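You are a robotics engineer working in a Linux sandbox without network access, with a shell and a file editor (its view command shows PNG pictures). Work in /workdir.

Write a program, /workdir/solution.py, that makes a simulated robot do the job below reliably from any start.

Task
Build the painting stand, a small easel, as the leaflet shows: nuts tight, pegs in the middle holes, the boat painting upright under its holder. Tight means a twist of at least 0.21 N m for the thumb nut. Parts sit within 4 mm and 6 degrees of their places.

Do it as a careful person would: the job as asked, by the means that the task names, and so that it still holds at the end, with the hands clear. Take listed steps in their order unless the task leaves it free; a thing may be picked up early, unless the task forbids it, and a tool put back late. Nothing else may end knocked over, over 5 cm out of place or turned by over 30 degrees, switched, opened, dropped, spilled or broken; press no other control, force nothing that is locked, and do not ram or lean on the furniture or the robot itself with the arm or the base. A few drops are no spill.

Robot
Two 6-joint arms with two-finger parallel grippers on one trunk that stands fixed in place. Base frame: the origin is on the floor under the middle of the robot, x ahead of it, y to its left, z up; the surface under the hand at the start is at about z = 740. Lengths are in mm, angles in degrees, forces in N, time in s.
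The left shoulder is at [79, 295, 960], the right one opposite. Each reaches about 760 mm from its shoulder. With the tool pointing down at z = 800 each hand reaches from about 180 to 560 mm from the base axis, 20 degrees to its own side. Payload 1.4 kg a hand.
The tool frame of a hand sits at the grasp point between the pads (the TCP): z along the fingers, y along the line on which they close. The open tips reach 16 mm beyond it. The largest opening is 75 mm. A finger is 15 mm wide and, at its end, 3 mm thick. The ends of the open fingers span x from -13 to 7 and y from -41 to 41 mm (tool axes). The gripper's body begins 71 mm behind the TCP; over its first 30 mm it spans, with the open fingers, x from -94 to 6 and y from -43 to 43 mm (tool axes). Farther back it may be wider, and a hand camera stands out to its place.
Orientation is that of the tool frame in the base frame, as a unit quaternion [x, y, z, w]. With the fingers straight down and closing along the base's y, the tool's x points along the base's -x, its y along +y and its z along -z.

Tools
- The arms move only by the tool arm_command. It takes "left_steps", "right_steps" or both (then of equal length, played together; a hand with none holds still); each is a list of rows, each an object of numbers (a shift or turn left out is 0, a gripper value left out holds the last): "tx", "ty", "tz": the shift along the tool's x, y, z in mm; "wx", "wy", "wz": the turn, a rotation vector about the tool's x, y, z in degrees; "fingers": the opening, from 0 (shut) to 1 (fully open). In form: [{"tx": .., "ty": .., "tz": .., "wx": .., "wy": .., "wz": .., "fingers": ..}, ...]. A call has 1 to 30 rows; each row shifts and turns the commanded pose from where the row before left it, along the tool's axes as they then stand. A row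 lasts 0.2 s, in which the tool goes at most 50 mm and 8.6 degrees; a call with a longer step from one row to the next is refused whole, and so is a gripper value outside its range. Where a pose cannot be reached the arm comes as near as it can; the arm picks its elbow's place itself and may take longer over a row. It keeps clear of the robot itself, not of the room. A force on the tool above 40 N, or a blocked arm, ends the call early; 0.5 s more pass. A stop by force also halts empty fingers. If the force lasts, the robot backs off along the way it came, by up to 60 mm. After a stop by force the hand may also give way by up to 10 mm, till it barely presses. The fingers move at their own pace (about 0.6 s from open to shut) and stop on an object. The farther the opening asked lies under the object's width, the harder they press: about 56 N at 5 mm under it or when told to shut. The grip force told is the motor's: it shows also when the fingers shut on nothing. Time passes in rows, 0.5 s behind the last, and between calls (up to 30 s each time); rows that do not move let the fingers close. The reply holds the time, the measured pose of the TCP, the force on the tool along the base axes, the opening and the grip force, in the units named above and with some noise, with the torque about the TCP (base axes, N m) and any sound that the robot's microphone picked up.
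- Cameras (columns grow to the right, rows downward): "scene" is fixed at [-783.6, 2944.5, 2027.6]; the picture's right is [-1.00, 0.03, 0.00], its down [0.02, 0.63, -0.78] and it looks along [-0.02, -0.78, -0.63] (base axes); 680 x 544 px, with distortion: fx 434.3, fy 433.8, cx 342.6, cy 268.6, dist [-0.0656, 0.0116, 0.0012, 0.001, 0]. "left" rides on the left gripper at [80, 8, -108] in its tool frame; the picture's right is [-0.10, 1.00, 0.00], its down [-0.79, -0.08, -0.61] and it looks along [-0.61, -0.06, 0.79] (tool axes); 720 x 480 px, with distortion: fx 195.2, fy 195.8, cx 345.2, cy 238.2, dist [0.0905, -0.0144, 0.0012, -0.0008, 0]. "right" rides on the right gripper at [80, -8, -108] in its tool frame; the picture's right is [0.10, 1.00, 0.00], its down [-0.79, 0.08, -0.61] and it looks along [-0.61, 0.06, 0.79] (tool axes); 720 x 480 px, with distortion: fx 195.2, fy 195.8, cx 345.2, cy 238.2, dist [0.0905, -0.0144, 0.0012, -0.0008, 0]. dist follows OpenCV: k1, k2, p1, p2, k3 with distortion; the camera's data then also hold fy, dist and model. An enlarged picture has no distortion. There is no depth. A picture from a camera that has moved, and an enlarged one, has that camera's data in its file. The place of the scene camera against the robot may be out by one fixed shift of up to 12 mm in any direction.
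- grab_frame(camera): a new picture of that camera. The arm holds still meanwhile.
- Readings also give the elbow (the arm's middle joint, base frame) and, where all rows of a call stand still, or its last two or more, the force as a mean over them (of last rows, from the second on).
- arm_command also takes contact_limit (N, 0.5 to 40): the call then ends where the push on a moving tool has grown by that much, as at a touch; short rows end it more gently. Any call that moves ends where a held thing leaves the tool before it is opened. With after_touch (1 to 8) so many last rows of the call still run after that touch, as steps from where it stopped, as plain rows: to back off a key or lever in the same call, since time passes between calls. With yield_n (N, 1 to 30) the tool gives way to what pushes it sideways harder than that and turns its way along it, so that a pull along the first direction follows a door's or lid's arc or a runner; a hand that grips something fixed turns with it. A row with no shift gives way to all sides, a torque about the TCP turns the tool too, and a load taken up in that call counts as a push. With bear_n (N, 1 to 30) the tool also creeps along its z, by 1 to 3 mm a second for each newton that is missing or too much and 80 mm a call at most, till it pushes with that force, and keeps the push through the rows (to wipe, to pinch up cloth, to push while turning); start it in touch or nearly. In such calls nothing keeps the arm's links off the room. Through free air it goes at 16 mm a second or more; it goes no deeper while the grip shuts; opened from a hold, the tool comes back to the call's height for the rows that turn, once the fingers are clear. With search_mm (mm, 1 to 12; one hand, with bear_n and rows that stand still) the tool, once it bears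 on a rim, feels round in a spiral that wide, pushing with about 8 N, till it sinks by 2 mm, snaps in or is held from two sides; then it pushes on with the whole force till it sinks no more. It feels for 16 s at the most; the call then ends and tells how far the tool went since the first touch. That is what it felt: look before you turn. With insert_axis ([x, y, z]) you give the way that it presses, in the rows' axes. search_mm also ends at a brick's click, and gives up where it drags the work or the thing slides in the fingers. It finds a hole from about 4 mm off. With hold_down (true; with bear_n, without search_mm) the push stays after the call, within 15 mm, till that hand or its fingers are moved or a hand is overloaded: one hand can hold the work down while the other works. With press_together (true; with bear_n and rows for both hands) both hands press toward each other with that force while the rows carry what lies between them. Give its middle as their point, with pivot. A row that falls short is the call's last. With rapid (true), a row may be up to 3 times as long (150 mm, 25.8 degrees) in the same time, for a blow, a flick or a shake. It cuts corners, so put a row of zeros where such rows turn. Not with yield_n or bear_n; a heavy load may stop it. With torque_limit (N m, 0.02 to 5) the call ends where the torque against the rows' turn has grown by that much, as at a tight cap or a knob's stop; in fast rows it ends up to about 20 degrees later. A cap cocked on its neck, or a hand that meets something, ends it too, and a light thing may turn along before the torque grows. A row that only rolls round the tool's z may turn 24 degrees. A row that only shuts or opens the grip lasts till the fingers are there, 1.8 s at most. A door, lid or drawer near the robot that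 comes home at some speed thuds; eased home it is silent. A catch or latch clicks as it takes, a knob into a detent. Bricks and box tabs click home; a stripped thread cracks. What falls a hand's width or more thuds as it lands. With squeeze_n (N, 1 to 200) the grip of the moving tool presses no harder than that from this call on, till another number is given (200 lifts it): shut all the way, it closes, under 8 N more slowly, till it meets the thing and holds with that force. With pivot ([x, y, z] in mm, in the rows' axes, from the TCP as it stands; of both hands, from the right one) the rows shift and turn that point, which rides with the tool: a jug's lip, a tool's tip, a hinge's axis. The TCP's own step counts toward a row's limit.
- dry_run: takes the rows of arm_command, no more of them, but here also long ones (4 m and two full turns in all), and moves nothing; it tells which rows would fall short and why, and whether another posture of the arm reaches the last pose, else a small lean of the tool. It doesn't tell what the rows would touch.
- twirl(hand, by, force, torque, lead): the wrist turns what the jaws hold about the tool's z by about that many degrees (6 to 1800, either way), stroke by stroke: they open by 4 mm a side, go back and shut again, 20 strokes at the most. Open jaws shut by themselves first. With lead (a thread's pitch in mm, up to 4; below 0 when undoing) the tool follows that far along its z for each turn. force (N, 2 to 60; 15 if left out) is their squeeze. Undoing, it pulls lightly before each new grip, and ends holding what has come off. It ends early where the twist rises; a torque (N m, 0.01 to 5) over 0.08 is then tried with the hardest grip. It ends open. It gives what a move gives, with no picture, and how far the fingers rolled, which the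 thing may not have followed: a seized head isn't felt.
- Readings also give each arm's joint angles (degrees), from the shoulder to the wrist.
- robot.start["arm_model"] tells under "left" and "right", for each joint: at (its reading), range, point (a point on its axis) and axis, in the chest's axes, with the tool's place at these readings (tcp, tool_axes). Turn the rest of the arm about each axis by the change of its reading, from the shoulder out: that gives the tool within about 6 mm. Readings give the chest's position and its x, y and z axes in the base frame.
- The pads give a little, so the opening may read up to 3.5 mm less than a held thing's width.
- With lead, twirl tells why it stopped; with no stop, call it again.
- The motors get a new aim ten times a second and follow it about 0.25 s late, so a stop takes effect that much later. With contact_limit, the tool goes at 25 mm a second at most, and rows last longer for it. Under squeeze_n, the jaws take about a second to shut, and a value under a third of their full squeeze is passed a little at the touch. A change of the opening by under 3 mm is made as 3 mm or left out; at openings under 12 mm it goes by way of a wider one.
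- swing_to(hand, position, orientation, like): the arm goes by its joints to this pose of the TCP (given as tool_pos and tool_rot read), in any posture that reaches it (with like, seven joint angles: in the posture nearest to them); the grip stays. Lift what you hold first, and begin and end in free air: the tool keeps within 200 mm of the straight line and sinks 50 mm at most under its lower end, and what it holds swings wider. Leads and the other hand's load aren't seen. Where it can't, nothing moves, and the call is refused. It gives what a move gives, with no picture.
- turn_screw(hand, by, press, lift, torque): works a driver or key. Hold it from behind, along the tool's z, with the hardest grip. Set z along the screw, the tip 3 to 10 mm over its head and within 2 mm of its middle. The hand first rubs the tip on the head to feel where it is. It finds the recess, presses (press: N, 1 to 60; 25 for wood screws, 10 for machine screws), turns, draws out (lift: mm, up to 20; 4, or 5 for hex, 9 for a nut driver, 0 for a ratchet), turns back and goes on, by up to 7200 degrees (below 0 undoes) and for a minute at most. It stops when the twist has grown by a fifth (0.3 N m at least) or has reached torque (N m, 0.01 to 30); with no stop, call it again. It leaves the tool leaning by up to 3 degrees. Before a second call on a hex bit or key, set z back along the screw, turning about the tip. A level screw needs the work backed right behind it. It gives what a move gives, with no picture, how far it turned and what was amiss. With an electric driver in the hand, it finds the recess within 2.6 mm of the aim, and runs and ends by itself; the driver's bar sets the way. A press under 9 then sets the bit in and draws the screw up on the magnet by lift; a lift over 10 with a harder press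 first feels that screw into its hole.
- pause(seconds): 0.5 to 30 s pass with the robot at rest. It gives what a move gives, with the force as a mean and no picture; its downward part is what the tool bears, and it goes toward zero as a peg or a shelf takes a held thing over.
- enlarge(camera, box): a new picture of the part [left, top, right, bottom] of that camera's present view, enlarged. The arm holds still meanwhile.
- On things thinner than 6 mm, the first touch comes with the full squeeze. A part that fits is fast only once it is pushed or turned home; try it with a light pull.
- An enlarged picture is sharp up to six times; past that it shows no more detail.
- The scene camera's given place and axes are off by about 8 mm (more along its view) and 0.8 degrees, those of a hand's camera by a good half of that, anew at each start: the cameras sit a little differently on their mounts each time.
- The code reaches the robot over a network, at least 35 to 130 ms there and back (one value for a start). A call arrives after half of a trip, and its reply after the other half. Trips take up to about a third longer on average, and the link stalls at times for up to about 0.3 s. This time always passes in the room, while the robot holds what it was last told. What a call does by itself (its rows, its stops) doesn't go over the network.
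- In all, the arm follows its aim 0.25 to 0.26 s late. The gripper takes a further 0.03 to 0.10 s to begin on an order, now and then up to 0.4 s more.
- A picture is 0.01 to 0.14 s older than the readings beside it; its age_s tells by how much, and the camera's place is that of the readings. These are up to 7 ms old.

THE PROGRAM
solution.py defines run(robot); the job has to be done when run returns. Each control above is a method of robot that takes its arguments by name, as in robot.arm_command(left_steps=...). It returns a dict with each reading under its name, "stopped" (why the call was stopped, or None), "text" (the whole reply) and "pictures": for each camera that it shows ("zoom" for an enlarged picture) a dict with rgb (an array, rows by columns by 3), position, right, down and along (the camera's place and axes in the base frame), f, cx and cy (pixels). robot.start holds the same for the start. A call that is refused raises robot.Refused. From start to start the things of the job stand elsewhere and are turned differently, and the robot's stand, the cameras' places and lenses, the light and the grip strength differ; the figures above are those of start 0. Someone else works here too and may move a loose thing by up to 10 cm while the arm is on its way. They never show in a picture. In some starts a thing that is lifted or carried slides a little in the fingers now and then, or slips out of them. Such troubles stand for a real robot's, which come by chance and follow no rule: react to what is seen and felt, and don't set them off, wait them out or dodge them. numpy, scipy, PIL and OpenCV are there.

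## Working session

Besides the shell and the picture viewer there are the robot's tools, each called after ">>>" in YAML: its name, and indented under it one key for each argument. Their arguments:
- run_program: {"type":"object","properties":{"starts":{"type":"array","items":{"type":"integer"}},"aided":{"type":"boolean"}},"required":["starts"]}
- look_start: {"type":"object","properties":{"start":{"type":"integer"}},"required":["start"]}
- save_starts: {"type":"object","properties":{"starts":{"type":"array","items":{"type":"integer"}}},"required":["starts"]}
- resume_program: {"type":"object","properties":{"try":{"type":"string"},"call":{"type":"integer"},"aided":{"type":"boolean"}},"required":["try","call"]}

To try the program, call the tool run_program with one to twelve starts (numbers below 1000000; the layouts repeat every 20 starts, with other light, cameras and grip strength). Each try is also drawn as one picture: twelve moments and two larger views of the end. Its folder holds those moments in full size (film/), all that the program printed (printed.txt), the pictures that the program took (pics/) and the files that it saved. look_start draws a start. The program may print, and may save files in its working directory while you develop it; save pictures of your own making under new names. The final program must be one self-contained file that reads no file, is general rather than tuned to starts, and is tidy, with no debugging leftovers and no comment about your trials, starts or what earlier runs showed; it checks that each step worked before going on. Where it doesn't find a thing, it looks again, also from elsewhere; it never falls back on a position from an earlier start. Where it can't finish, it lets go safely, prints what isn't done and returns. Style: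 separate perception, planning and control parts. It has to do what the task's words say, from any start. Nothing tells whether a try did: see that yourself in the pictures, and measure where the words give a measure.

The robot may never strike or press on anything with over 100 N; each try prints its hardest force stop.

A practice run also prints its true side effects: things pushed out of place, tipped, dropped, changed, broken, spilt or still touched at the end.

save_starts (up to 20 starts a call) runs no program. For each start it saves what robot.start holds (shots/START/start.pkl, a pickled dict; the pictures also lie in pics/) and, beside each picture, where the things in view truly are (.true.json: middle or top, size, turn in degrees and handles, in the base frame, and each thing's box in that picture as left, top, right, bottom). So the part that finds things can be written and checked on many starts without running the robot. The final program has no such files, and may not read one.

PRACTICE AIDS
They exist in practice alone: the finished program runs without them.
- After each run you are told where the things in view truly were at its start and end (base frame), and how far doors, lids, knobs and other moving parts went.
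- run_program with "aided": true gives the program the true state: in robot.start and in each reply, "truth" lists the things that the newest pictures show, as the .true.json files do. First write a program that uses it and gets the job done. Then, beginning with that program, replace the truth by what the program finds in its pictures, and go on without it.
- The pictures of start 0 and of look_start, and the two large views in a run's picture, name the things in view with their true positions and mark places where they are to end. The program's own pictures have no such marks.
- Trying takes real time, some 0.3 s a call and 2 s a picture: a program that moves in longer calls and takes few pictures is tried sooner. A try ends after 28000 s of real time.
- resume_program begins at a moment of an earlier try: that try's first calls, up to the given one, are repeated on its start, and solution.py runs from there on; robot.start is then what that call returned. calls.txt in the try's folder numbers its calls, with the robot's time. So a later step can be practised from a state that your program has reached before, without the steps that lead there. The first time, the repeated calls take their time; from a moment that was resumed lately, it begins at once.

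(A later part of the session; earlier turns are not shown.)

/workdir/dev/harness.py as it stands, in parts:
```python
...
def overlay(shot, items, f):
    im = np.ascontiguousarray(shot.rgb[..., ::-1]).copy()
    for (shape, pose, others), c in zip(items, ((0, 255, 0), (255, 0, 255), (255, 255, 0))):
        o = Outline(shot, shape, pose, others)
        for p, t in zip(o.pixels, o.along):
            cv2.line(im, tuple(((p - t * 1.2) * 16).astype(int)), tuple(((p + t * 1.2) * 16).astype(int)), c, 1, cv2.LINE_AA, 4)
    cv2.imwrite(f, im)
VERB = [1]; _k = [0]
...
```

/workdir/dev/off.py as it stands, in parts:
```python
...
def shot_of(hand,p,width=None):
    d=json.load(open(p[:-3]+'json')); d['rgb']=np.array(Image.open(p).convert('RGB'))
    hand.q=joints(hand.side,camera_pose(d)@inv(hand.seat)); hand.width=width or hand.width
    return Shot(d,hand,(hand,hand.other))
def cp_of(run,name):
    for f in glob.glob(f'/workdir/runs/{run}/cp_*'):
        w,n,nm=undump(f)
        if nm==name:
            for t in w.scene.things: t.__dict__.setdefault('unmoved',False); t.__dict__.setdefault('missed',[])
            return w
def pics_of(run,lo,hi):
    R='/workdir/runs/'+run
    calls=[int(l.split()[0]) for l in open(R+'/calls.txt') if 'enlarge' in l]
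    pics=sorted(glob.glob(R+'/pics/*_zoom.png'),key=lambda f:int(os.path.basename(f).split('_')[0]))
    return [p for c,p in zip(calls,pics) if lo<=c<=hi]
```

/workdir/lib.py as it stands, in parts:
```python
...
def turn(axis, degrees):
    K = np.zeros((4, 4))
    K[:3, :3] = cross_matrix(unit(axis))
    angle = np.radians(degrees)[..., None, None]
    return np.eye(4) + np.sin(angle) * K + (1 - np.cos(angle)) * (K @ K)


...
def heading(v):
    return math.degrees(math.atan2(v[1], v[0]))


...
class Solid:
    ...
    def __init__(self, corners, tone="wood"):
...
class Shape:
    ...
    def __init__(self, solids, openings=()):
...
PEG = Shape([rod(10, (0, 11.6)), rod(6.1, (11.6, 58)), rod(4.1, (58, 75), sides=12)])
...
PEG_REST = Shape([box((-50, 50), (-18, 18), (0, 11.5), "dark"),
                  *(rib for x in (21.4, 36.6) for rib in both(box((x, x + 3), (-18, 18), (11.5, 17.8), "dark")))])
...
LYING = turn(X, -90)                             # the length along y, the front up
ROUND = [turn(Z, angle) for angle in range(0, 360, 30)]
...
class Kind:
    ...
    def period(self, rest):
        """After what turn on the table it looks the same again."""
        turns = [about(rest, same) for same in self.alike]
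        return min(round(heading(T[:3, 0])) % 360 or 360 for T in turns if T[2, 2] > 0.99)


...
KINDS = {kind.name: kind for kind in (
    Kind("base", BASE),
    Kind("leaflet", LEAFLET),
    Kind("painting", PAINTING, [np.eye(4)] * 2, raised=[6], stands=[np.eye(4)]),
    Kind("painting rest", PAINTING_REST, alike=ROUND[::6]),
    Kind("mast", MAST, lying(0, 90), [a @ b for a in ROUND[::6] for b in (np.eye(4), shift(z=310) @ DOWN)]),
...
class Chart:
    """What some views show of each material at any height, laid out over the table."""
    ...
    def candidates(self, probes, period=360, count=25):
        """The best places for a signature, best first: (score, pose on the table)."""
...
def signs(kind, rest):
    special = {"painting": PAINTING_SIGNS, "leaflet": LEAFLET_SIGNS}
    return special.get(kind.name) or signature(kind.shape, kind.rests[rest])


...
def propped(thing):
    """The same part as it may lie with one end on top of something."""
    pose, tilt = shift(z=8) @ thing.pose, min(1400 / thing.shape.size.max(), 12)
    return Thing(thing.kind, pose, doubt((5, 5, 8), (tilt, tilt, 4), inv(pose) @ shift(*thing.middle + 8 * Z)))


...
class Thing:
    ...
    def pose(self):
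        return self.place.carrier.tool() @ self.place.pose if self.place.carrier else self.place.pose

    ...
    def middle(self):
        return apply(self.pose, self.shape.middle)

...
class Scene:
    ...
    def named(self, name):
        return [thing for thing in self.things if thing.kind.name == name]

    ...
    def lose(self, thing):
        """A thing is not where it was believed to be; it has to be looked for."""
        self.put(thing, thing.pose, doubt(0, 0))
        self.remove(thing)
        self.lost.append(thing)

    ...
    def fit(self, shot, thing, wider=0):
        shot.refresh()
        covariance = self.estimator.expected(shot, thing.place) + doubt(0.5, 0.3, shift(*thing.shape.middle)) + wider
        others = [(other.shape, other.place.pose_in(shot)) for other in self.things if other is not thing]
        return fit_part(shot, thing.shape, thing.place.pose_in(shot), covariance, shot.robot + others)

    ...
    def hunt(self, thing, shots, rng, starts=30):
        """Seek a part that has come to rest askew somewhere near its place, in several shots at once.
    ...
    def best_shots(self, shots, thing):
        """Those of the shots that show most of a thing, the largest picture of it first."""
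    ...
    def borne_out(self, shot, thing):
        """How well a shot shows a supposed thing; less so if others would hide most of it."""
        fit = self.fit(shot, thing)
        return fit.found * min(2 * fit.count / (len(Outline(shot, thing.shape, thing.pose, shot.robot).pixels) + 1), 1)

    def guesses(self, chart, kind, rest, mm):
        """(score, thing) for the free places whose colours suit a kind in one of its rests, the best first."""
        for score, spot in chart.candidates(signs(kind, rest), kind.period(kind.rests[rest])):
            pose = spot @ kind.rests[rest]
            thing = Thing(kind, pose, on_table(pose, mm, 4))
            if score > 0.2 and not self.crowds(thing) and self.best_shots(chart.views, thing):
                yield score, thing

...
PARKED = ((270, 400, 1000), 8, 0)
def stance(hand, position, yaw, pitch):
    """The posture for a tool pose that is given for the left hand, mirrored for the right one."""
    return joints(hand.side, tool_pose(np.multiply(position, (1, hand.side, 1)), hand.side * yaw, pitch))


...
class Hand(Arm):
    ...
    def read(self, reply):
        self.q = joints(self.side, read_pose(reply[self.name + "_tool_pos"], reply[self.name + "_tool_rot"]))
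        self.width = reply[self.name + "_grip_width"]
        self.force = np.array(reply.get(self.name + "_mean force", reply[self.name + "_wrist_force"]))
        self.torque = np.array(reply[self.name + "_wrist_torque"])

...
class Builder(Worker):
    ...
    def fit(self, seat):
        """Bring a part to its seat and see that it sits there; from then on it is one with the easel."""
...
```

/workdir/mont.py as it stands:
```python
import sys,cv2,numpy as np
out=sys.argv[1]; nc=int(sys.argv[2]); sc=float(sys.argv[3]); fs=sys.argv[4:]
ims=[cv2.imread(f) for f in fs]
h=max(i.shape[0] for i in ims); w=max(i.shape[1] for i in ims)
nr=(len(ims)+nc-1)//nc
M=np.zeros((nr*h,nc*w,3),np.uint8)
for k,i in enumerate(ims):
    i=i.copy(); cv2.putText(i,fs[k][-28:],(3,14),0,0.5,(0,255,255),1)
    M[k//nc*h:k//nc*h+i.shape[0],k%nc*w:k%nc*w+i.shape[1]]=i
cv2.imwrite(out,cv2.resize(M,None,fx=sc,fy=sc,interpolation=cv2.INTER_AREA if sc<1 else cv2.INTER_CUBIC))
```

View /workdir/v/a.png

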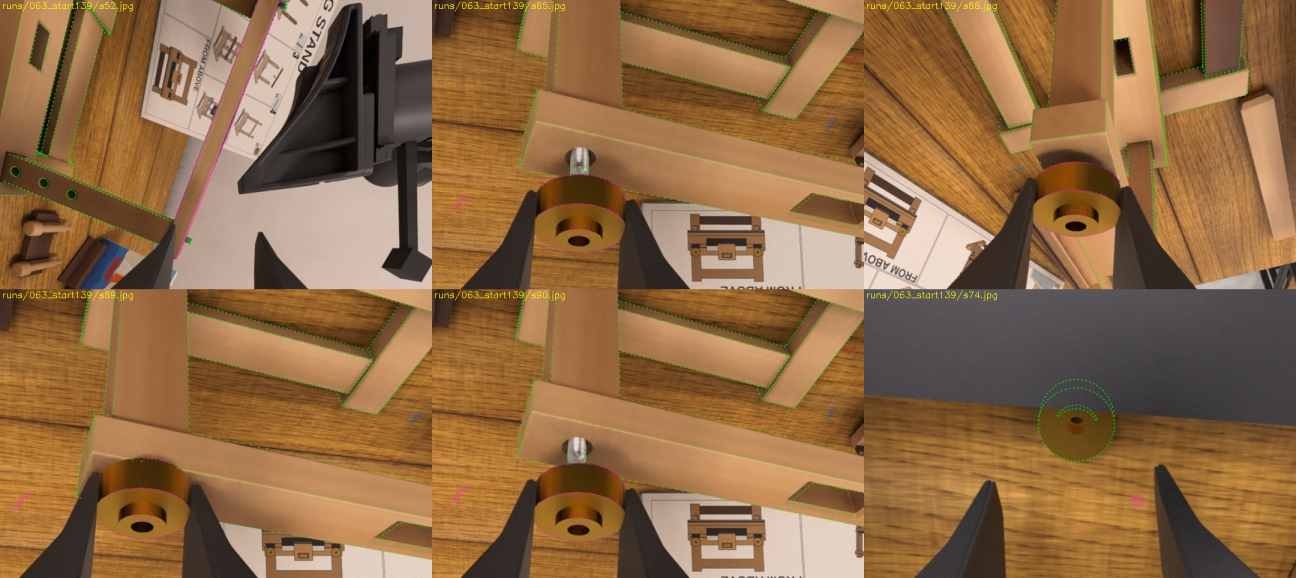

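```bash
cd /workdir; R=runs/063_start139; awk '/CP rail/{f=1} f' $R/log.txt | cut -c1-170 | head -9;  python3 mont.py v/a.png 3 0.6 $R/s53.jpg $R/s55.jpg $R/s56.jpg $R/s70.jpg $R/s72.jpg $R/s73.jpg; sed -n 1,122p src/46_find.py
```

```text
CP rail call=309 t=467
[309] take nut left m=6.7 last=False at [ 197. -153.  762.] z=[ -0.   0. -10.] w=28.0 skew=0
  s53 l nut 0.05/18 [-6.4  1.8 -0.7  0.   0.1  0. ] x-1 NO
Trouble: the nut is not where it was
  s54 l base 0.53/896 [ 0.   0.9 -1.  -0.2  0.  -0.5] x1 
[324] search nut[ 198. -153.  747.]
  s55 r nut 0.87/35 [ -0.9   2.6 -17.   -0.4   2.8   0.6] x5 
[332] take nut right m=6.0 last=False at [ 422. -402.  762.] z=[ -0.   0. -10.] w=28.0 skew=0
  s56 r nut 0.80/105 [ 2.  -1.9 -3.6 -0.5 -0.5 -2.4] x6 


# =============================================================================
# Perception: finding parts anywhere on the table
# =============================================================================

def materials(view, bodies):
    """How likely each pixel is to show each material, judged against the table's colour;
    "open" is where these (shape, pose) bodies do not hide the view."""
    tones = cv2.GaussianBlur(view.tones, (0, 0), 1.0)
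    coarse = tones[2::4, 2::4]
    pixels = np.dstack(np.meshgrid(np.arange(coarse.shape[1]), np.arange(coarse.shape[0]))) * 4 + 2
    hidden = np.isfinite(trace(bodies, view.pose[:3, 3], view.rays(pixels))[0]).reshape(coarse.shape[:2])
    yellow = coarse[..., 1] + coarse[..., 2] / 2
    table = np.median(coarse[yellow > np.percentile(yellow, 92) - 0.4], axis=0)
    odds = {}
    for name in ("wood", "dark", "brass", "table", "paper", "sea"):
        miss = (tones - table - np.subtract(TONES[name], TONES["table"]).astype(np.float32)) / SPREAD_OF_TONES
        odds[name] = (1 + (miss * miss).sum(2) / 4) ** -4
    total = sum(odds.values())
    shown = ~ndimage.binary_dilation(hidden, iterations=2)
    odds["timber"] = odds["wood"] + odds["dark"]
    return {"open": cv2.resize(shown.astype(np.float32), tuple(view.size)), **{name: odds[name] / total for name in odds}}


def spaced(points, count):
    """So many of the points, spread along their longest side."""
    order = np.argsort(points[:, np.ptp(points, axis=0).argmax()], kind="stable")
    return points[order[np.linspace(0, len(points) - 1, count).astype(int)]]


def signature(shape, rest):
    """Groups of probes (material, height, points, inside) that tell a resting part from above."""
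    corners = apply(rest, shape.corners)[:, :2]
    middle, half = (corners.max(0) + corners.min(0)) / 2, np.ptp(corners, axis=0) / 2
    grid = middle + np.dstack(np.meshgrid(*(np.arange(-(h // 2) - 6, h // 2 + 7) * 2 for h in half), indexing="ij"))
    eye = np.r_[middle, 1e5]
    share, solid, _ = shape.cast(apply(inv(rest), eye), (np.c_[grid.reshape(-1, 2), np.zeros(grid.size // 2)] - eye) @ rest[:3, :3])
    hit = np.isfinite(share).reshape(grid.shape[:2])
    height = np.where(hit, 1e5 * (1 - share.reshape(hit.shape)), 0)
    tone = np.array([body.tone for body in shape.solids], object)[solid].reshape(hit.shape)
    pale = "timber" if (tone[hit] == "dark").any() else "brass" if (tone[hit] == "brass").any() else "wood"
    apart, nearest = ndimage.distance_transform_edt(~hit, 2, return_indices=True)
    level = np.round(height[tuple(nearest)] / 5) * 5
    inner = hit & (tone != "steel") & (ndimage.maximum_filter(height, 3) - ndimage.minimum_filter(height, 3) < 6)
    zone = np.trunc((grid - middle) / (half - np.minimum(12, half / 2.5))).clip(-1, 1)
    zone = np.where(half > 20, zone, zone * ~hit[..., None])
    groups = {}
    for cell in zip(*np.nonzero(inner | (np.abs(apart - 7) < 1.5))):
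        material = "dark" if hit[cell] and tone[cell] == "dark" else pale
        if hit[cell] or np.abs(zone[cell]).sum() < 2 or half.min() > 20:
            groups.setdefault((material, level[cell], bool(hit[cell]), *zone[cell]), []).append(grid[cell])
    return [(material, z, spaced(np.array(points), 2 + min(len(points) // 30, 4)), inside)
            for (material, z, inside, *_), points in groups.items() if len(points) > 3]


def agreement(probes, shares):
    """One score from how well each group of probes is borne out; the worst groups count most."""
    lacks = [[1 / (0.1 + share) for probe, share in zip(probes, shares) if probe[3] == inside] for inside in (True, False)]
    return math.prod(len(lack) / sum(lack) - 0.1 for lack in lacks)


class Chart:
    """What some views show of each material at any height, laid out over the table."""

    PITCH = 3.0

    def __init__(self, views, low=(90, -660), high=(930, 720), unseen=0.3):
        self.views, self.low, self.unseen = views, np.array(low, float), unseen
        for view in views:
            view.refresh()
        self.grid = np.dstack(np.meshgrid(*(np.arange(a, b, self.PITCH) for a, b in zip(low, high)), indexing="ij"))
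        self.levels, self.layers = {}, {}

    def level(self, view, z):
        """The pixels in which a view shows the cells at this height, and how well."""
        if (view, z) not in self.levels:
            points = np.dstack([self.grid, np.full(self.grid.shape[:2], TABLE + z)])
            pixels = view.project(points).astype(np.float32)
            rays = view.pose[:3, 3] - points
            weight = 400 ** 2 * np.maximum(rays[..., 2], 60) / np.linalg.norm(rays, axis=2) ** 3
            self.levels[view, z] = pixels, cv2.remap(view.materials["open"], pixels, None, cv2.INTER_LINEAR) * weight
        return self.levels[view, z]

    def layer(self, material, z, inside=True):
        """How likely each cell is to hold this material at that height or, not inside, to be clear of it."""
        if (material, z, inside) not in self.layers:
            total, weights = self.unseen * 0.03, 0.03
            for view in self.views:
                pixels, weight = self.level(view, z)
                seen = cv2.remap(view.materials[material], pixels, None, cv2.INTER_LINEAR)
                if not inside:
                    below, known = self.level(view, 0)
                    seen = 1 - np.minimum(seen, cv2.remap(view.materials[material], below, None, cv2.INTER_LINEAR) + (known == 0))
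                total, weights = total + seen * weight, weights + weight
            self.layers[material, z, inside] = (total / weights).astype(np.float32)
        return self.layers[material, z, inside]

    def score(self, probes, spot):
        """How well a signature is borne out at one pose on the table."""
        return agreement(probes, [
            ndimage.map_coordinates(self.layer(material, z, inside), ((points @ spot[:2, :2].T + spot[:2, 3] - self.low) / self.PITCH).T,
                                    order=1, mode="nearest").mean() for material, z, points, inside in probes])

    def candidates(self, probes, period=360, count=25):
        """The best places for a signature, best first: (score, pose on the table)."""
        radius = max(np.linalg.norm(points, axis=1).max() for _, _, points, _ in probes)
        pad, (rows, cols) = int(radius / self.PITCH) + 2, self.grid.shape[:2]
        layers = [np.pad(self.layer(material, z, inside), pad, constant_values=0.3) for material, z, _, inside in probes]
        yaws = np.linspace(0, period, math.ceil(period / np.clip(600 / radius, 4, 15)), endpoint=False)
        scores = np.zeros((len(yaws), rows, cols), np.float32)
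        for score, yaw in zip(scores, yaws):
            groups = [np.round(points @ turn(Z, yaw)[:2, :2].T / self.PITCH).astype(int) + pad for _, _, points, _ in probes]
            score[:] = agreement(probes, [sum(layer[i:i + rows, j:j + cols] for i, j in cells) / len(cells)
                                          for layer, cells in zip(layers, groups)])
        found = []
        for _ in range(count):
            k, i, j = np.unravel_index(scores.argmax(), scores.shape)
            found.append((float(scores[k, i, j]), shift(*self.grid[i, j], TABLE) @ turn(Z, yaws[k])))
            n = int(np.clip(radius / 3, 15, 33) / self.PITCH)
            scores[np.abs(wrap(yaws - yaws[k], period)) < 45, max(i - n, 0):i + n + 1, max(j - n, 0):j + n + 1] = 0
        return found
```

View /workdir/v/a.png

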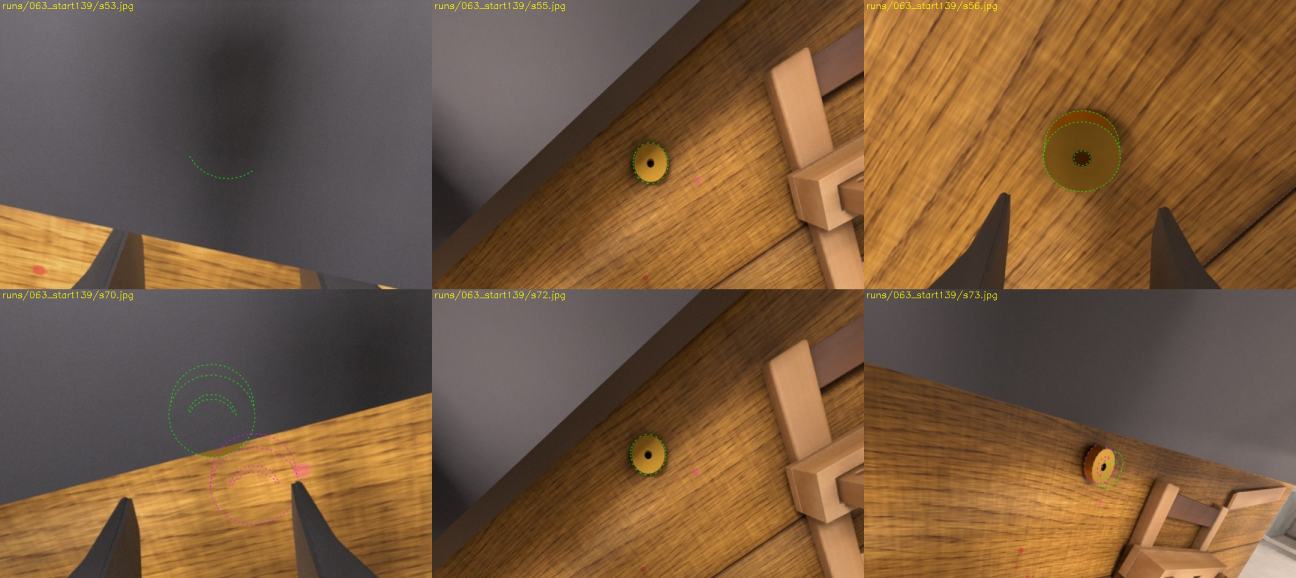

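```bash
cd /workdir; R=runs/063_start141; awk '/CP mast/{f=1} f' $R/log.txt | grep -v '^    \[' | cut -c1-170 | head -40; grep -h "^CP" $R/log.txt | tr '\n' ';'; grep -B3 -A3 REFUSED $R/log.txt | cut -c1-330
```

```text
CP mast call=945 t=1450
[945] take peg right m=9.2 last=False at [ 219. -182.  770.] z=[ -2.   0. -10.] w=20.0 skew=0
  s105 r peg 0.61/111 [-0.1  2.1  1.9 -0.7 -0.3  0.1] x4 
  s106 r peg* 0.55/121 [-0.6 -0.2  0.2 -0.8 -1.   0.2] x1 
  width 18.6
  s107 r peg* 0.58/123 [ 0.   0.3  0.2  0.4 -0.   0.2] x0 
  s108 r peg 0.64/133 [-0.1  1.6 -0.3 -0.6  0.5  0.1] x2 
[967] take peg left m=7.9 last=True at [ 351. -180.  760.] z=[ 6. -0. -8.] w=20.0 skew=0
  s109 l peg 0.45/102 [ 2.3 -0.1 -0.8 -0.7  0.3  0.1] x2 
  colours 0.68
  s110 l peg* 0.58/62 [-2.  -1.3  5.4  0.8 -3.1  0. ] x11 
  width 18.6
  s111 l peg* 0.75/57 [-0.1  0.1  0.2  0.  -0.2 -0.1] x0 
  s112 l base 0.54/226 [-1.1  2.3  0.6  0.6 -0.1  1.2] peg* 0.77/56 [ 0.   0.   0.2  0.  -0.1 -0.1] x6 
  s113 r base 0.59/484 [ 1.1 -2.3  0.3 -0.4  0.2  0.2] peg* 0.65/61 [-0.8  1.  -3.8 -0.3 -0.8 -0.1] x8 
  s114 r base 0.46/620 [ 0.6  0.4 -0.1  0.2  0.3 -0.1] peg* 0.25/70 [-1.  -1.5 -0.9  0.3 -0.2  0.2] peg* 0.25/70 [-0.8 -1.5 -0.9  0.4 -0.2  0. ] x2 NO
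  s115 r base 0.55/381 [-2.1 -0.9 -0.6 -0.  -0.1  0. ] peg* 0.61/57 [-2.5 -0.7  0.9 -0.2  0.2  0. ] x17 
    wiggle 2.5 [ -1.  -13.1  -3.7] 2.0
  s116 l peg* 0.68/64 [ 0.9 -1.6  0.6  2.7  1.1 -0.2] x6 
  s117 l base 0.54/248 [-2.1  0.9  0.1  0.3 -0.3 -0. ] peg* 0.68/44 [ 0.2  0.   0.1  0.   0.4 -0. ] x2 
  pushed 15.0 
  s118 l base 0.51/203 [ 1.1 -1.  -0.3 -0.1  0.1  0.1] peg* 0.68/66 [ 0.1  0.2  0.1 -0.3  0.3 -0. ] x3 
  s119 r base 0.54/485 [ 2.4  1.3  0.9 -0.3  0.2 -0.2] peg* 0.57/60 [ 0.4 -0.3 -0.3  0.2 -0.5 -0. ] x4 
  s120 r base 0.36/445 [-1.8 -1.3 -0.6  0.  -0.2 -0.2] peg* 0.63/81 [-3.  -0.5 -2.1  0.1 -0.4 -0.6] x19 
    wiggle 2.5 [ -1.2 -14.4  -3.8] 3.5
  s121 l peg* 0.62/64 [ 0.4 -0.8  0.7  1.6  0.9  0. ] x3 
  s122 l base 0.56/220 [-3.4 -0.1  0.4  0.5 -0.1  0.4] peg* 0.63/45 [ 0.1 -0.1 -0.1  0.1  0.2  0.1] x3 
  pushed 14.6 
  s123 l base 0.53/184 [ 1.5 -1.6 -0.4 -0.   0.  -0.2] peg* 0.62/68 [ 0.1  0.3  0.2 -0.3  0.2  0.2] x2 
  s124 r base 0.53/480 [ 1.4  1.2  0.4 -0.3  0.1 -0.1] peg* 0.59/58 [ 0.   0.1 -1.3  0.1 -0.5  0. ] x4 
  s125 r base 0.37/449 [-0.6 -0.5 -0.6 -0.1 -0.2 -0.4] peg* 0.60/72 [-2.3 -0.7 -1.   0.4 -0.1 -0.5] x16 
  s126 l peg* 0.60/60 [ 0.5 -0.4  0.9  0.7  0.8  0.1] x3 
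  s127 l base 0.58/237 [-2.8 -0.   0.7  0.4 -0.1  0.5] peg* 0.59/42 [ 0.1  0.  -0.1 -0.1  0.3  0.1] x2 
  pushed -2.2 
  s128 l base 0.56/329 [ 0.9 -1.  -0.5 -0.1  0.1 -0.1] peg 0.32/71 [ 0.9 -0.7  1.3 -0.6  1.   0.2] peg 0.31/71 [ 0.9 -0.5  1.3 -0.9  1.   0.5] x1 NO
  s129 r base 0.62/521 [ 1.3  1.7  0.4  0.1  0.2 -0.4] peg 0.54/65 [-0.1 -0.3  4.4 -0.2  2.  -0.4] x4 
result peg [-0.5  2.6  0. ] [-0.2  1.5 -0.2]
CP left peg call=1074 t=1657
[1074] take peg right m=4.7 last=True at [ 214. -243.  770.] z=[ -2.   0. -10.] w=20.0 skew=0
  s130 r peg 0.14/137 [-1.6 -0.8 -5.8 -0.  -4.4 -0. ] peg 0.20/104 [16.  -0.2  5.   7.5 -2.3 -1. ] x-1 NO
CP survey call=44 t=59;CP base call=88 t=121;CP gather call=89 t=124;CP left upright call=142 t=192;CP right upright call=224 t=309;CP rail call=277 t=380;CP left nut call=701 t=1014;CP right nut call=864 t=1340;CP mast call=945 t=1450;CP left peg call=1074 t=1657;    [-0.   0.3  0.2] 1 [-0.9 -2.3  3. ]
    [ 0.6 -0.1 -0.6] 3 [-0.5  0.6  4.2]
    [ 0.7 -0.8 -1. ] 5 [-1.7 -0.9  6.8]
  REFUSED left [ 47.4  -9.8 152.4 -17.3 124.4  22.4] [ 25.2  39.  117.8 -32.5  31.2  43.6] out of reach, approached as far as the arm can: row 1 (row 1: the arm would meet the robot's body; short by 3.0 mm and 1.0 degrees)
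right_tool_pos: [382.8, 26.3, 861.9]
r
    [ 0.7 -0.8 -1.1] 6 [-1.  -1.5  7.4]
```

```bash
cd /workdir; R=runs/063_start141; awk '/CP left peg/{f=1} f' $R/log.txt | cut -c1-170 | head -12; cd dev; cat > k5.py <<'E'
exec(open('off.py').read())
P=pics_of('063_start141',1074,1150); print(len(P)); import os
os.system('cd /workdir; python3 mont.py v/a.png 3 0.6 runs/063_start141/s105.jpg runs/063_start141/s130.jpg '+' '.join(P[2:6]))
E
python3 k5.py
```

```text
CP left peg call=1074 t=1657
[1074] take peg right m=4.7 last=True at [ 214. -243.  770.] z=[ -2.   0. -10.] w=20.0 skew=0
  s130 r peg 0.14/137 [-1.6 -0.8 -5.8 -0.  -4.4 -0. ] peg 0.20/104 [16.  -0.2  5.   7.5 -2.3 -1. ] x-1 NO
Trouble: the peg is not where it was
  s131 l base 0.62/1041 [-0.4 -2.8 -1.  -0.7 -0.3  0.1] x5 
[1087] search peg[ 248. -246.  758.]
Trouble: the peg is not to be found
  s132 l base 0.62/1040 [ 0.1 -0.7 -0.6 -0.2 -0.1  0.1] x1 
[1159] search peg[ 248. -246.  758.]
Trouble: the peg is not to be found
  s133 l base 0.61/1038 [-0.  -0.   0.  -0.1 -0.1  0. ] x0 
[1231] search peg[ 248. -246.  758.]
18
```

View /workdir/v/a.png

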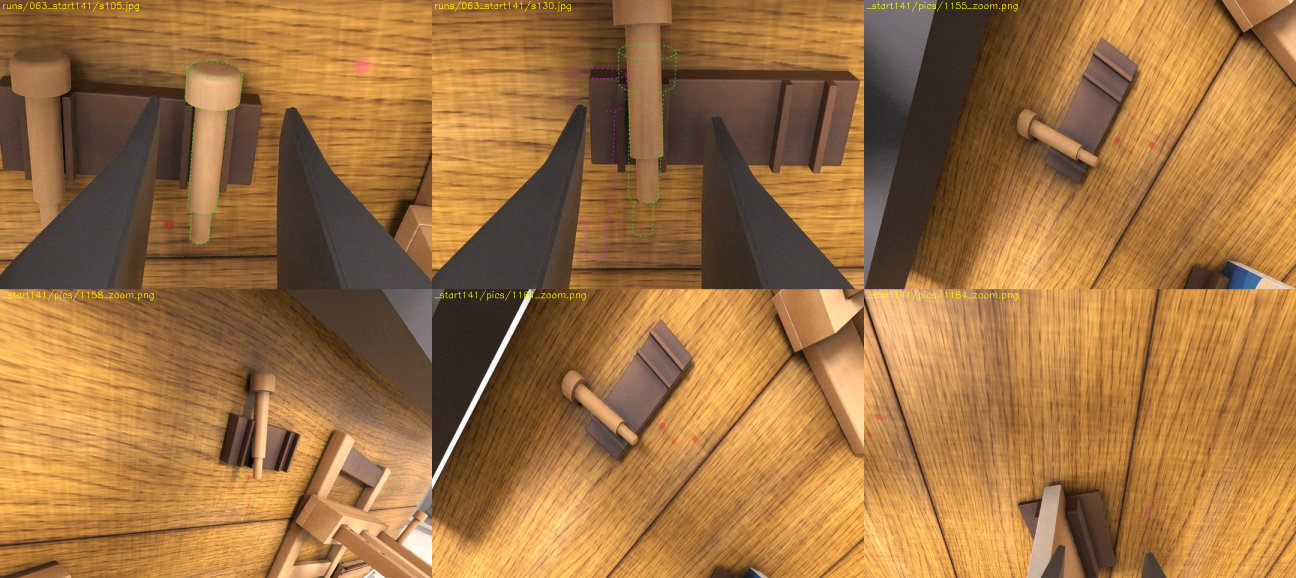

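```bash
cd /workdir/dev; cat > k5.py <<'E'
exec(open('off.py').read())
w=cp_of('063_start141','left peg'); sc=w.scene; peg=sc.named('peg')[0]; print(peg.middle, peg.pose[:3,2]); sc.lose(peg)
P=pics_of('063_start141',1074,1150); h=w.hands[1]; w.hands[0].q=stance(w.hands[0],*PARKED)
shots=[shot_of(h,p,40) for p in P[2:5]]
for n in (2,3):
  chart=Chart(shots[:n]); kind=KINDS['peg']
  for rest in range(3):
    print('rest',rest,[(round(s,2),*sp[:2,3].round(),round(heading(sp[:3,0]))) for s,sp in chart.candidates(signs(kind,rest),kind.period(kind.rests[rest]))[:3]])
    for score,flat in itertools.islice(sc.guesses(chart,kind,rest,3),2):
        sh=sc.best_shots(chart.views,flat)[:2]
        print('   ',round(score,2),flat.middle,[round(sc.borne_out(s,flat),2) for s in sh],[round(sc.borne_out(s,propped(flat)),2) for s in sh])
print([(t.kind.name,t.middle.round()) for t in sc.things])
E
OMP_NUM_THREADS=1 python3 k5.py
```

```text
[ 247.8 -245.8  757.9] [ 1.  -0.1  0. ]
rest 0 [(0.76, np.float64(249.0), np.float64(-78.0), -80), (0.76, np.float64(246.0), np.float64(-84.0), 67), (0.68, np.float64(243.0), np.float64(-66.0), 53)]
    0.59 [ 201. -111.  758.] [0.06] [0.05]
    0.58 [ 222. -240.  758.] [0.23, 0.13] [0.19, 0.2]
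rest 1 [(0.77, np.float64(249.0), np.float64(-84.0), 51), (0.77, np.float64(246.0), np.float64(-90.0), -64), (0.77, np.float64(264.0), np.float64(-81.0), -13)]
    0.58 [218.4 -93.  759.2] [0.11] [0.14]
    0.56 [345.2   0.5 759.2] [0.0] [0.0]
rest 2 [(0.62, np.float64(246.0), np.float64(-66.0), 67), (0.61, np.float64(249.0), np.float64(-63.0), -93), (0.57, np.float64(351.0), np.float64(-84.0), 80)]
    0.54 [ 222.3 -243.   748. ] [0.18, 0.35] [0.18, 0.39]
    0.51 [ 215.7 -240.   748. ] [0.17, 0.19] [0.26, 0.24]
rest 0 [(0.76, np.float64(249.0), np.float64(-78.0), -80), (0.75, np.float64(246.0), np.float64(-81.0), 67), (0.67, np.float64(294.0), np.float64(-78.0), -67)]
    0.6 [255. -96. 758.] [0.15] [0.19]
    0.59 [ 201. -111.  758.] [0.06] [0.05]
rest 1 [(0.77, np.float64(267.0), np.float64(-81.0), -26), (0.77, np.float64(246.0), np.float64(-84.0), 51), (0.76, np.float64(243.0), np.float64(-90.0), -64)]
    0.58 [218.4 -93.  759.2] [0.11] [0.14]
    0.56 [345.2   0.5 759.2] [0.0] [0.0]
rest 2 [(0.62, np.float64(246.0), np.float64(-66.0), 67), (0.6, np.float64(249.0), np.float64(-60.0), -93), (0.58, np.float64(222.0), np.float64(-243.0), -80)]
    0.58 [ 222.3 -243.   748. ] [0.18, 0.35] [0.18, 0.39]
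    0.53 [ 215.7 -240.   748. ] [0.17, 0.19] [0.26, 0.24]
[('base', array([327.,  16., 909.])), ('leaflet', array([666., 374., 872.])), ('painting', array([ 452., -309.,  836.])), ('painting rest', array([ 453., -309.,  755.])), ('ledge', array([461., 302., 754.])), ('peg rest', array([ 245., -215.,  749.])), ('holder', array([ 359., -428.,  751.]))]
```

```bash
cd /workdir/dev; cat > k6.py <<'E'
exec(open('off.py').read())
VERB[0]=0
P=pics_of('063_start141',1074,1150)
for seed in range(3):
    w=cp_of('063_start141','left peg'); sc=w.scene; peg=sc.named('peg')[0]; p0=peg.pose
    h=w.hands[1]; w.hands[0].q=stance(w.hands[0],*PARKED)
    shots=[shot_of(h,p,40) for p in P[2:4]]
    t=time.time(); r=sc.hunt(peg,shots,np.random.default_rng(seed)); print(r,peg.middle,peg.pose[:3,2]*10,[round(sc.fit(s,peg).found,2) for s in shots],round(time.time()-t))
for k,s in enumerate(shots): overlay(s,[(peg.shape,peg.pose,s.robot),(PEG_REST,sc.named('peg rest')[0].pose,s.robot)],f'/workdir/v/h{k}.jpg')
os.system('cd /workdir; python3 mont.py v/a.png 2 0.8 v/h0.jpg v/h1.jpg')
E
OMP_NUM_THREADS=1 python3 k6.py
```

```text
hunt peg True
True [ 222.3 -242.6  759.5] [9.6 0.4 2.9] [0.58, 0.42] 2
hunt peg True
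True [ 222.3 -242.6  759.5] [9.6 0.4 2.9] [0.57, 0.42] 2
hunt peg True
True [ 222.3 -242.6  759.5] [9.6 0.4 2.9] [0.57, 0.42] 2
```

View /workdir/v/a.png

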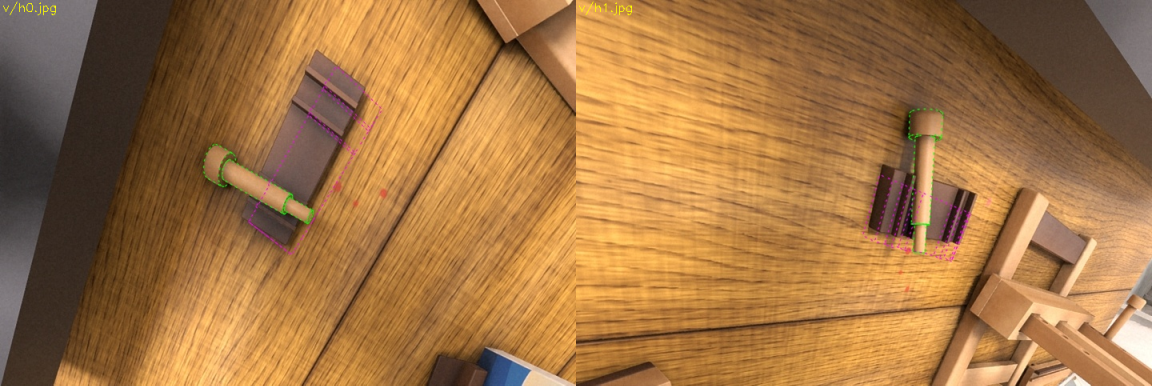

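```bash
cd /workdir; grep -n "raised\b\|\.rests" src/*.py | grep -v "raised(" | cut -c1-190; cd dev; cat > k5.py <<'E'
exec(open('off.py').read())
KINDS['peg'].__init__("peg", PEG, [LYING, turn(X, -101), turn(X, -74), turn(X, -95.3)], ROUND, [8, 8, 0], KINDS['peg'].stands)
w=cp_of('063_start141','left peg'); sc=w.scene; peg=sc.named('peg')[0]; sc.lose(peg)
P=pics_of('063_start141',1074,1150); h=w.hands[1]; w.hands[0].q=stance(w.hands[0],*PARKED)
shots=[shot_of(h,p,40) for p in P[2:5]]
for s in shots: s.blinds=[(t.shape,t.pose) for t in sc.things if t.height]
for n in (2,3):
  chart=Chart(shots[:n]); kind=KINDS['peg']
  for rest in range(4):
    for score,flat in itertools.islice(sc.guesses(chart,kind,rest,3),2):
        sh=sc.best_shots(chart.views,flat)[:2]
        print(rest,round(score,2),flat.middle,round(heading(flat.pose[:3,2])),[round(sc.borne_out(s,flat),2) for s in sh],[round(sc.borne_out(s,propped(flat)),2) for s in sh])
E
OMP_NUM_THREADS=1 python3 k5.py
```

```text
src/20_kit.py:57:    def __init__(self, name, shape, turns=(np.eye(4),), alike=(np.eye(4),), raised=(), stands=()):
src/20_kit.py:58:        self.name, self.shape, self.alike, self.raised, self.stands = name, shape, list(alike), len(raised), stands
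src/20_kit.py:59:        self.rests = []
src/20_kit.py:60:        for turned, height in itertools.zip_longest(turns, raised, fillvalue=0):
src/20_kit.py:62:            self.rests.append(shift(*height * Z - corners.min(0) - np.ptp(corners, axis=0) * (0.5, 0.5, 0)) @ turned)
src/20_kit.py:77:    Kind("painting", PAINTING, [np.eye(4)] * 2, raised=[6], stands=[np.eye(4)]),
src/30_arm.py:34:    """A hand that points down, raised by pitch toward the heading yaw, and rolled."""
src/50_scene.py:24:    return special.get(kind.name) or signature(kind.shape, kind.rests[rest])
src/50_scene.py:84:        return self.kind.raised > 0 and self.corners[:, 2].min() > TABLE + 3
src/50_scene.py:93:        spots = [(k, self.pose @ same @ inv(rest)) for k, rest in enumerate(self.kind.rests) for same in self.kind.alike]
src/50_scene.py:230:        for score, spot in chart.candidates(signs(kind, rest), kind.period(kind.rests[rest])):
src/50_scene.py:231:            pose = spot @ kind.rests[rest]
src/50_scene.py:240:        things = [guess for rest in range(len(kind.rests) if fallen else 1)
src/50_scene.py:262:        if thing.raised:
src/50_scene.py:316:        if thing.middle[2] > apply(spot @ thing.kind.rests[rest], thing.shape.middle)[2] + 6:
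src/62_grasp.py:111:        skew_cost = 1 / 40 if thing.height and thing.raised else skew_cost
src/66_spots.py:25:    rest, stops = thing.kind.rests[thing.kind.raised] if rest is None else rest, []
src/80_skills.py:197:        for above, rest in itertools.product((0, 5, 10, 18), thing.kind.rests[thing.kind.raised:]):
0 0.58 [ 222. -240.  758.] -177 [0.23, 0.13] [0.19, 0.2]
0 0.53 [ 228. -243.  758.] 10 [0.15, 0.38] [0.41, 0.6]
1 0.55 [ 212.4 -243.   759.2] 180 [0.15, 0.18] [0.24, 0.19]
1 0.52 [ 219.6 -243.   759.2] 0 [0.17, 0.42] [0.15, 0.43]
2 0.64 [ 219.8 -240.   759.9] -3 [0.4, 0.55] [0.43, 0.58]
2 0.55 [ 221.2 -240.   759.9] -177 [0.26, 0.15] [0.28, 0.14]
3 0.54 [ 222.3 -243.   748. ] 10 [0.18, 0.35] [0.18, 0.39]
3 0.51 [ 215.7 -240.   748. ] -177 [0.17, 0.19] [0.26, 0.24]
0 0.58 [ 222. -240.  758.] -177 [0.23, 0.13] [0.19, 0.2]
0 0.56 [ 228. -243.  758.] 10 [0.15, 0.38] [0.41, 0.6]
1 0.52 [ 219.6 -243.   759.2] 0 [0.17, 0.42] [0.15, 0.43]
1 0.52 [ 215.4 -240.   759.2] 180 [0.18, 0.2] [0.22, 0.19]
2 0.63 [ 219.8 -240.   759.9] -3 [0.4, 0.55] [0.43, 0.58]
2 0.55 [ 221.2 -243.   759.9] -177 [0.12, 0.26] [0.15, 0.28]
3 0.58 [ 222.3 -243.   748. ] 10 [0.18, 0.35] [0.18, 0.39]
3 0.53 [ 215.7 -240.   748. ] -177 [0.17, 0.19] [0.26, 0.24]
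```

```bash
cd /workdir; R=runs/063_start135; grep -n -A1 "REFUSED\|BARRED" $R/log.txt | grep "REFUSED\|BARRED" | cut -c1-360; n=$(grep -n REFUSED $R/log.txt | head -1 | cut -d: -f1); sed -n "$((n-14)),$((n+60))p" $R/log.txt | grep -v '^    \[\|REFUSED\|BARRED\|^right_\|^left_\|^r$\|^l$' | cut -c1-140
```

```text
141:  REFUSED right [ 60.   36.7  54.9  56.1 102.3  26.5] [ 66.  -34.  132.6  33.9 129.6 -11.3] out of reach, approached as far as the arm can: row 4 (row 4: the arm would meet the other arm; short by 1.0 mm and 4.0 degrees)
149:  REFUSED right [ 60.8  38.4  51.4  60.3 105.1  31.4] [ 66.  -34.  132.6  33.9 129.6 -11.2] out of reach, approached as far as the arm can: row 2 (row 2: the arm would meet the other arm; short by 4.0 mm and 1.0 degrees)
152:  REFUSED right [ 60.8  38.3  51.5  60.1 105.   31.5] [ 66.  -34.  132.6  33.9 129.6 -11.2] out of reach, approached as far as the arm can: row 1 (row 1: the arm would meet the other arm; short by 9.0 mm and 2.0 degrees)
156:  BARRED left [ 66.  -34.  132.6  33.9 129.6 -11.2] [-22.7   0.7  99.4  79.9  90.  -14.7] [ 60.9  38.7  51.2  60.6 104.9  31.5] left hand would fall short: row 1, 2, 3, 4, 5, 6,  (row 1: the arm would meet the other arm; short by 9.0 mm and 2.0 degrees; another posture of the arm reaches the last pose)
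158:  BARRED left [ 66.1 -34.9 132.6  31.5 130.1 -10.9] [-22.7   0.7  99.4  79.9  90.  -14.7] [ 61.   42.2  37.9  73.  105.2  30.9] left hand would fall short: row 11, 12, 13, 14, 15 (row 11: the arm would meet the other arm; short by 6.0 mm and 1.0 degrees; another posture of the arm reaches the last pose)
  s53 r base 0.41/234 [ 5.7  0.5  3.3  0.2 -1.7  0.4] nut* 0.79/75 [ 0.2  0.6 -0.2  0.1 -0.2  0. ] x11 
   gap 0.33 [-2.5  3.8  4.6] 5.0 -4
   gap 0.33 [-1.8 -2.   7.4] 7.0 -3
  s54 r base 0.17/197 [ 2.7 -1.2  0.6  0.2 -0.1  0.3] base 0.28/201 [-1.   1.4 11.9  0.5  1.6 -1.1] nut* 0.80/79 [-0.3 -0.5 -0.   1.1 -0.6 -
  s55 r base 0.31/108 [-1.4  0.5  0.5  0.2 -0.2  0.7] base 0.31/110 [-1.4  0.8  0.6  0.3 -0.4  0.8] nut* 0.71/69 [ 0.9  1.9 -0.7 -0.3  0.2 -
  s56 l base 0.54/272 [-6.9 -2.8 -2.7 -0.9  0.9  0.7] nut* 0.64/48 [ 0.5 -2.3 -0.6 -1.  -0.5  0.1] x11 
  s57 l base 0.43/548 [ 0.3  3.5  3.1  0.8 -0.3  0.4] nut* 0.61/62 [ 1.7 -0.9  2.1 -0.5  0.1 -0.1] x12 
  s58 r nut* 0.81/87 [ 0.   0.7 -0.1  0.3 -0.5 -0. ] x1 
  s59 r base 0.30/90 [ 6.1  0.4  0.7 -0.2  0.1  0.2] base 0.39/111 [ 5.4  0.3  0.5 -0.3 -0.3  0.3] nut* 0.78/70 [ 0.4  0.8 -0.3  0.1 -0.2 -0
  s60 l base 0.53/586 [ 2.1  1.1  1.8  0.3 -0.2  0. ] nut* 0.59/34 [-0.8 -2.   2.3 -0.5  0.3  0. ] x5 
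  pushed 6.1 
right joints allow a turn about the tool'
  s61 r base 0.30/234 [ 3.7 -0.4  1.3  0.5 -0.1 -0.7] base 0.38/231 [ 4.   1.1  1.9  0.6 -0.2  0.2] nut* 0.76/73 [ 0.2  0.7 -0.7  0.  -0.3 -
   gap 0.32 [-3.4  2.8  4.2] 5.4 -5
   gap 0.31 [ 0.7 -0.8  6.3] 9.0 -3
right joints allow a turn about the tool'
right joints allow a turn about the tool'
  s62 r base 0.40/225 [ 5.5  0.   2.  -0.  -0.8 -0.2] nut 0.77/93 [ 2.8  4.  -0.4  1.1 -0.5  0.3] x5 
Trouble: the left hand cannot get clear
Trouble: the left hand cannot get clear
  s63 l base 0.56/877 [-4.6  0.5 -0.7  0.1  0.6  0.1] x3 
  s64 r base 0.37/88 [ 1.1  0.5  0.6  0.  -0.1  0.1] base 0.57/75 [ 4.2  0.6  0.7  0.1 -0.2  0.1] nut 0.75/80 [ 0.1  1.9  3.6  0.6 -0.3 -0.4
result nut [-5.5 -1.1  2.9] [ 0.5 -0.3 -0.2]
  s65 r base 0.47/96 [-1.6 -0.3 -0.8 -0.2  0.5  0.2] nut 0.76/74 [ 0.1  0.3 -0.   0.  -0.1 -0.4] x0 
  [445] stopped: stopped in row 6 (right hand): the torque grew by the amount asked; the commanded pose is now the measured one
   twists 0.05 [0.0, 0.0, 0.08, 0.04, 0.01, 0.08, 0.03, 0.01, 0.05, 0.07, 0.02, 0.03, 0.01, 0.05, 0.01, 0.02, -0.02, 0.07, 0.01, -0.01, 0.08
  [487] stopped: stopped in row 7 (right hand): the torque grew by the amount asked; the commanded pose is now the measured one
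   twists 0.04 [0.0, 0.0, 0.05, 0.1, 0.05, 0.04, 0.03, 0.05, 0.03, 0.07, 0.0, 0.05, 0.03, 0.04, 0.07, 0.04, 0.06, 0.02, 0.05, 0.07, 0.03, 0.
  [518] stopped: stopped in row 8 (right hand): the torque grew by the amount asked; the commanded pose is now the measured one
   twists 0.02 [0.0, 0.0, 0.11, 0.09, 0.04, 0.08, 0.09, 0.05, 0.07, 0.1, 0.11, 0.06, 0.07, 0.13, 0.1, 0.12, 0.26, 0.27, 0.42]
  s66 r base 0.55/230 [ 2.1  1.5  1.1  0.5 -0.5 -0.3] nut 0.67/80 [ 3.4  0.7  3.6  0.4 -0.6  0.3] x5 
result nut [-3.5  1.5  3.2] [ 1.  -0.3  0.4]
Trouble: the nut does not sit in its place
  s67 l base 0.57/882 [-6.2 -2.3 -0.3 -0.1  0.4  0.1] x3 
  s68 r base 0.59/78 [ 3.2  0.1  0.1  0.  -0.   0.2] nut 0.79/80 [1.2 2.2 2.1 0.3 0.  0.1] x4 
result nut [-5.3  0.4  2.3] [ 0.2  0.1 -0.1]
  s69 r base 0.48/96 [ 0.2 -0.1  0.1  0.1 -0.  -0.1] nut 0.78/74 [ 0.1  0.5 -0.3  0.1 -0.   0. ] x0 
  [584] stopped: stopped in row 7 (right hand): the torque grew by the amount asked; the commanded pose is now the measured one
   twists 0.17 [0.0, 0.0, -0.11, -0.1, -0.08, -0.09, -0.09, -0.04, -0.08, -0.08, -0.1, -0.02, -0.03, -0.08, -0.11, -0.11, -0.06, -0.09, -0.0
  [635] stopped: stopped in row 7 (right hand): the torque grew by the amount asked; the commanded pose is now the measured one
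   twists 0.17 [0.0, 0.0, -0.11, -0.07, -0.07, -0.08, -0.1, -0.07, -0.08, -0.05, -0.07, -0.08, -0.07, -0.11, -0.09, -0.08, -0.11, -0.09, -0.
  [667] stopped: stopped in row 6 (right hand): the torque grew by the amount asked; the commanded pose is now the measured one
   twists 0.15 [0.0, 0.0, -0.1, -0.05, -0.03, -0.05, -0.03, -0.1, -0.08, -0.04, -0.07, -0.08, -0.04, -0.06, -0.07, -0.08, -0.07, -0.08, -0.0
  [713] stopped: stopped in row 7 (right hand): the torque grew by the amount asked; the commanded pose is now the measured one
   twists 0.15 [0.0, 0.0, -0.1, -0.0, -0.08, -0.01, -0.04, -0.04, -0.08, -0.01, -0.08, -0.1, -0.04, -0.06, -0.05, -0.05, 0.02, 0.09, 0.19, 0
  s70 r base 0.48/250 [ 2.   1.8  0.7  0.2 -0.1 -0.2] nut 0.70/80 [ 3.4 -1.   0.4  0.8 -0.7 -0.8] x4 
result nut [-2.6  1.6 -0.3] [ 0.9 -0.4 -0. ]
CP left nut call=742 t=1107
[742] take nut right m=6.3 last=True at [ 393. -455.  763.] z=[ -1.  -3. -10.] w=28.0 skew=0
  s71 r nut 0.82/98 [-1.8 -2.5 -1.1 -1.2  0.3  2.1] x4 
  s72 r nut* 0.88/85 [-0.5 -2.3 -1.  -1.   0.3  0.1] x1 
  width 26.2
  s73 r nut* 0.86/85 [-0.1 -0.1 -2.1 -0.2  0.4  0.1] x1 
  s74 r base 0.53/562 [-1.8 -1.2  2.8 -0.1  0.   0.1] nut* 0.83/87 [ 0.1  0.1  0.2 -0.1 -0.1  0. ] x3 
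  s75 r base 0.50/659 [-1.   0.4 -2.9 -0.2  0.   0.1] nut* 0.85/86 [-0.1 -0.3 -0.3  0.1  0.2  0. ] x3 
  s76 r nut* 0.85/85 [ 0.   0.1  0.1 -1.1  0.7  0. ] x0 
  s77 r base 0.55/565 [ 0.2 -0.9 -0.3  0.2  0.   0. ] nut* 0.85/79 [-0.1 -0.1 -0.1 -0.   0.2  0. ] x0 
  pushed 5.9 
```

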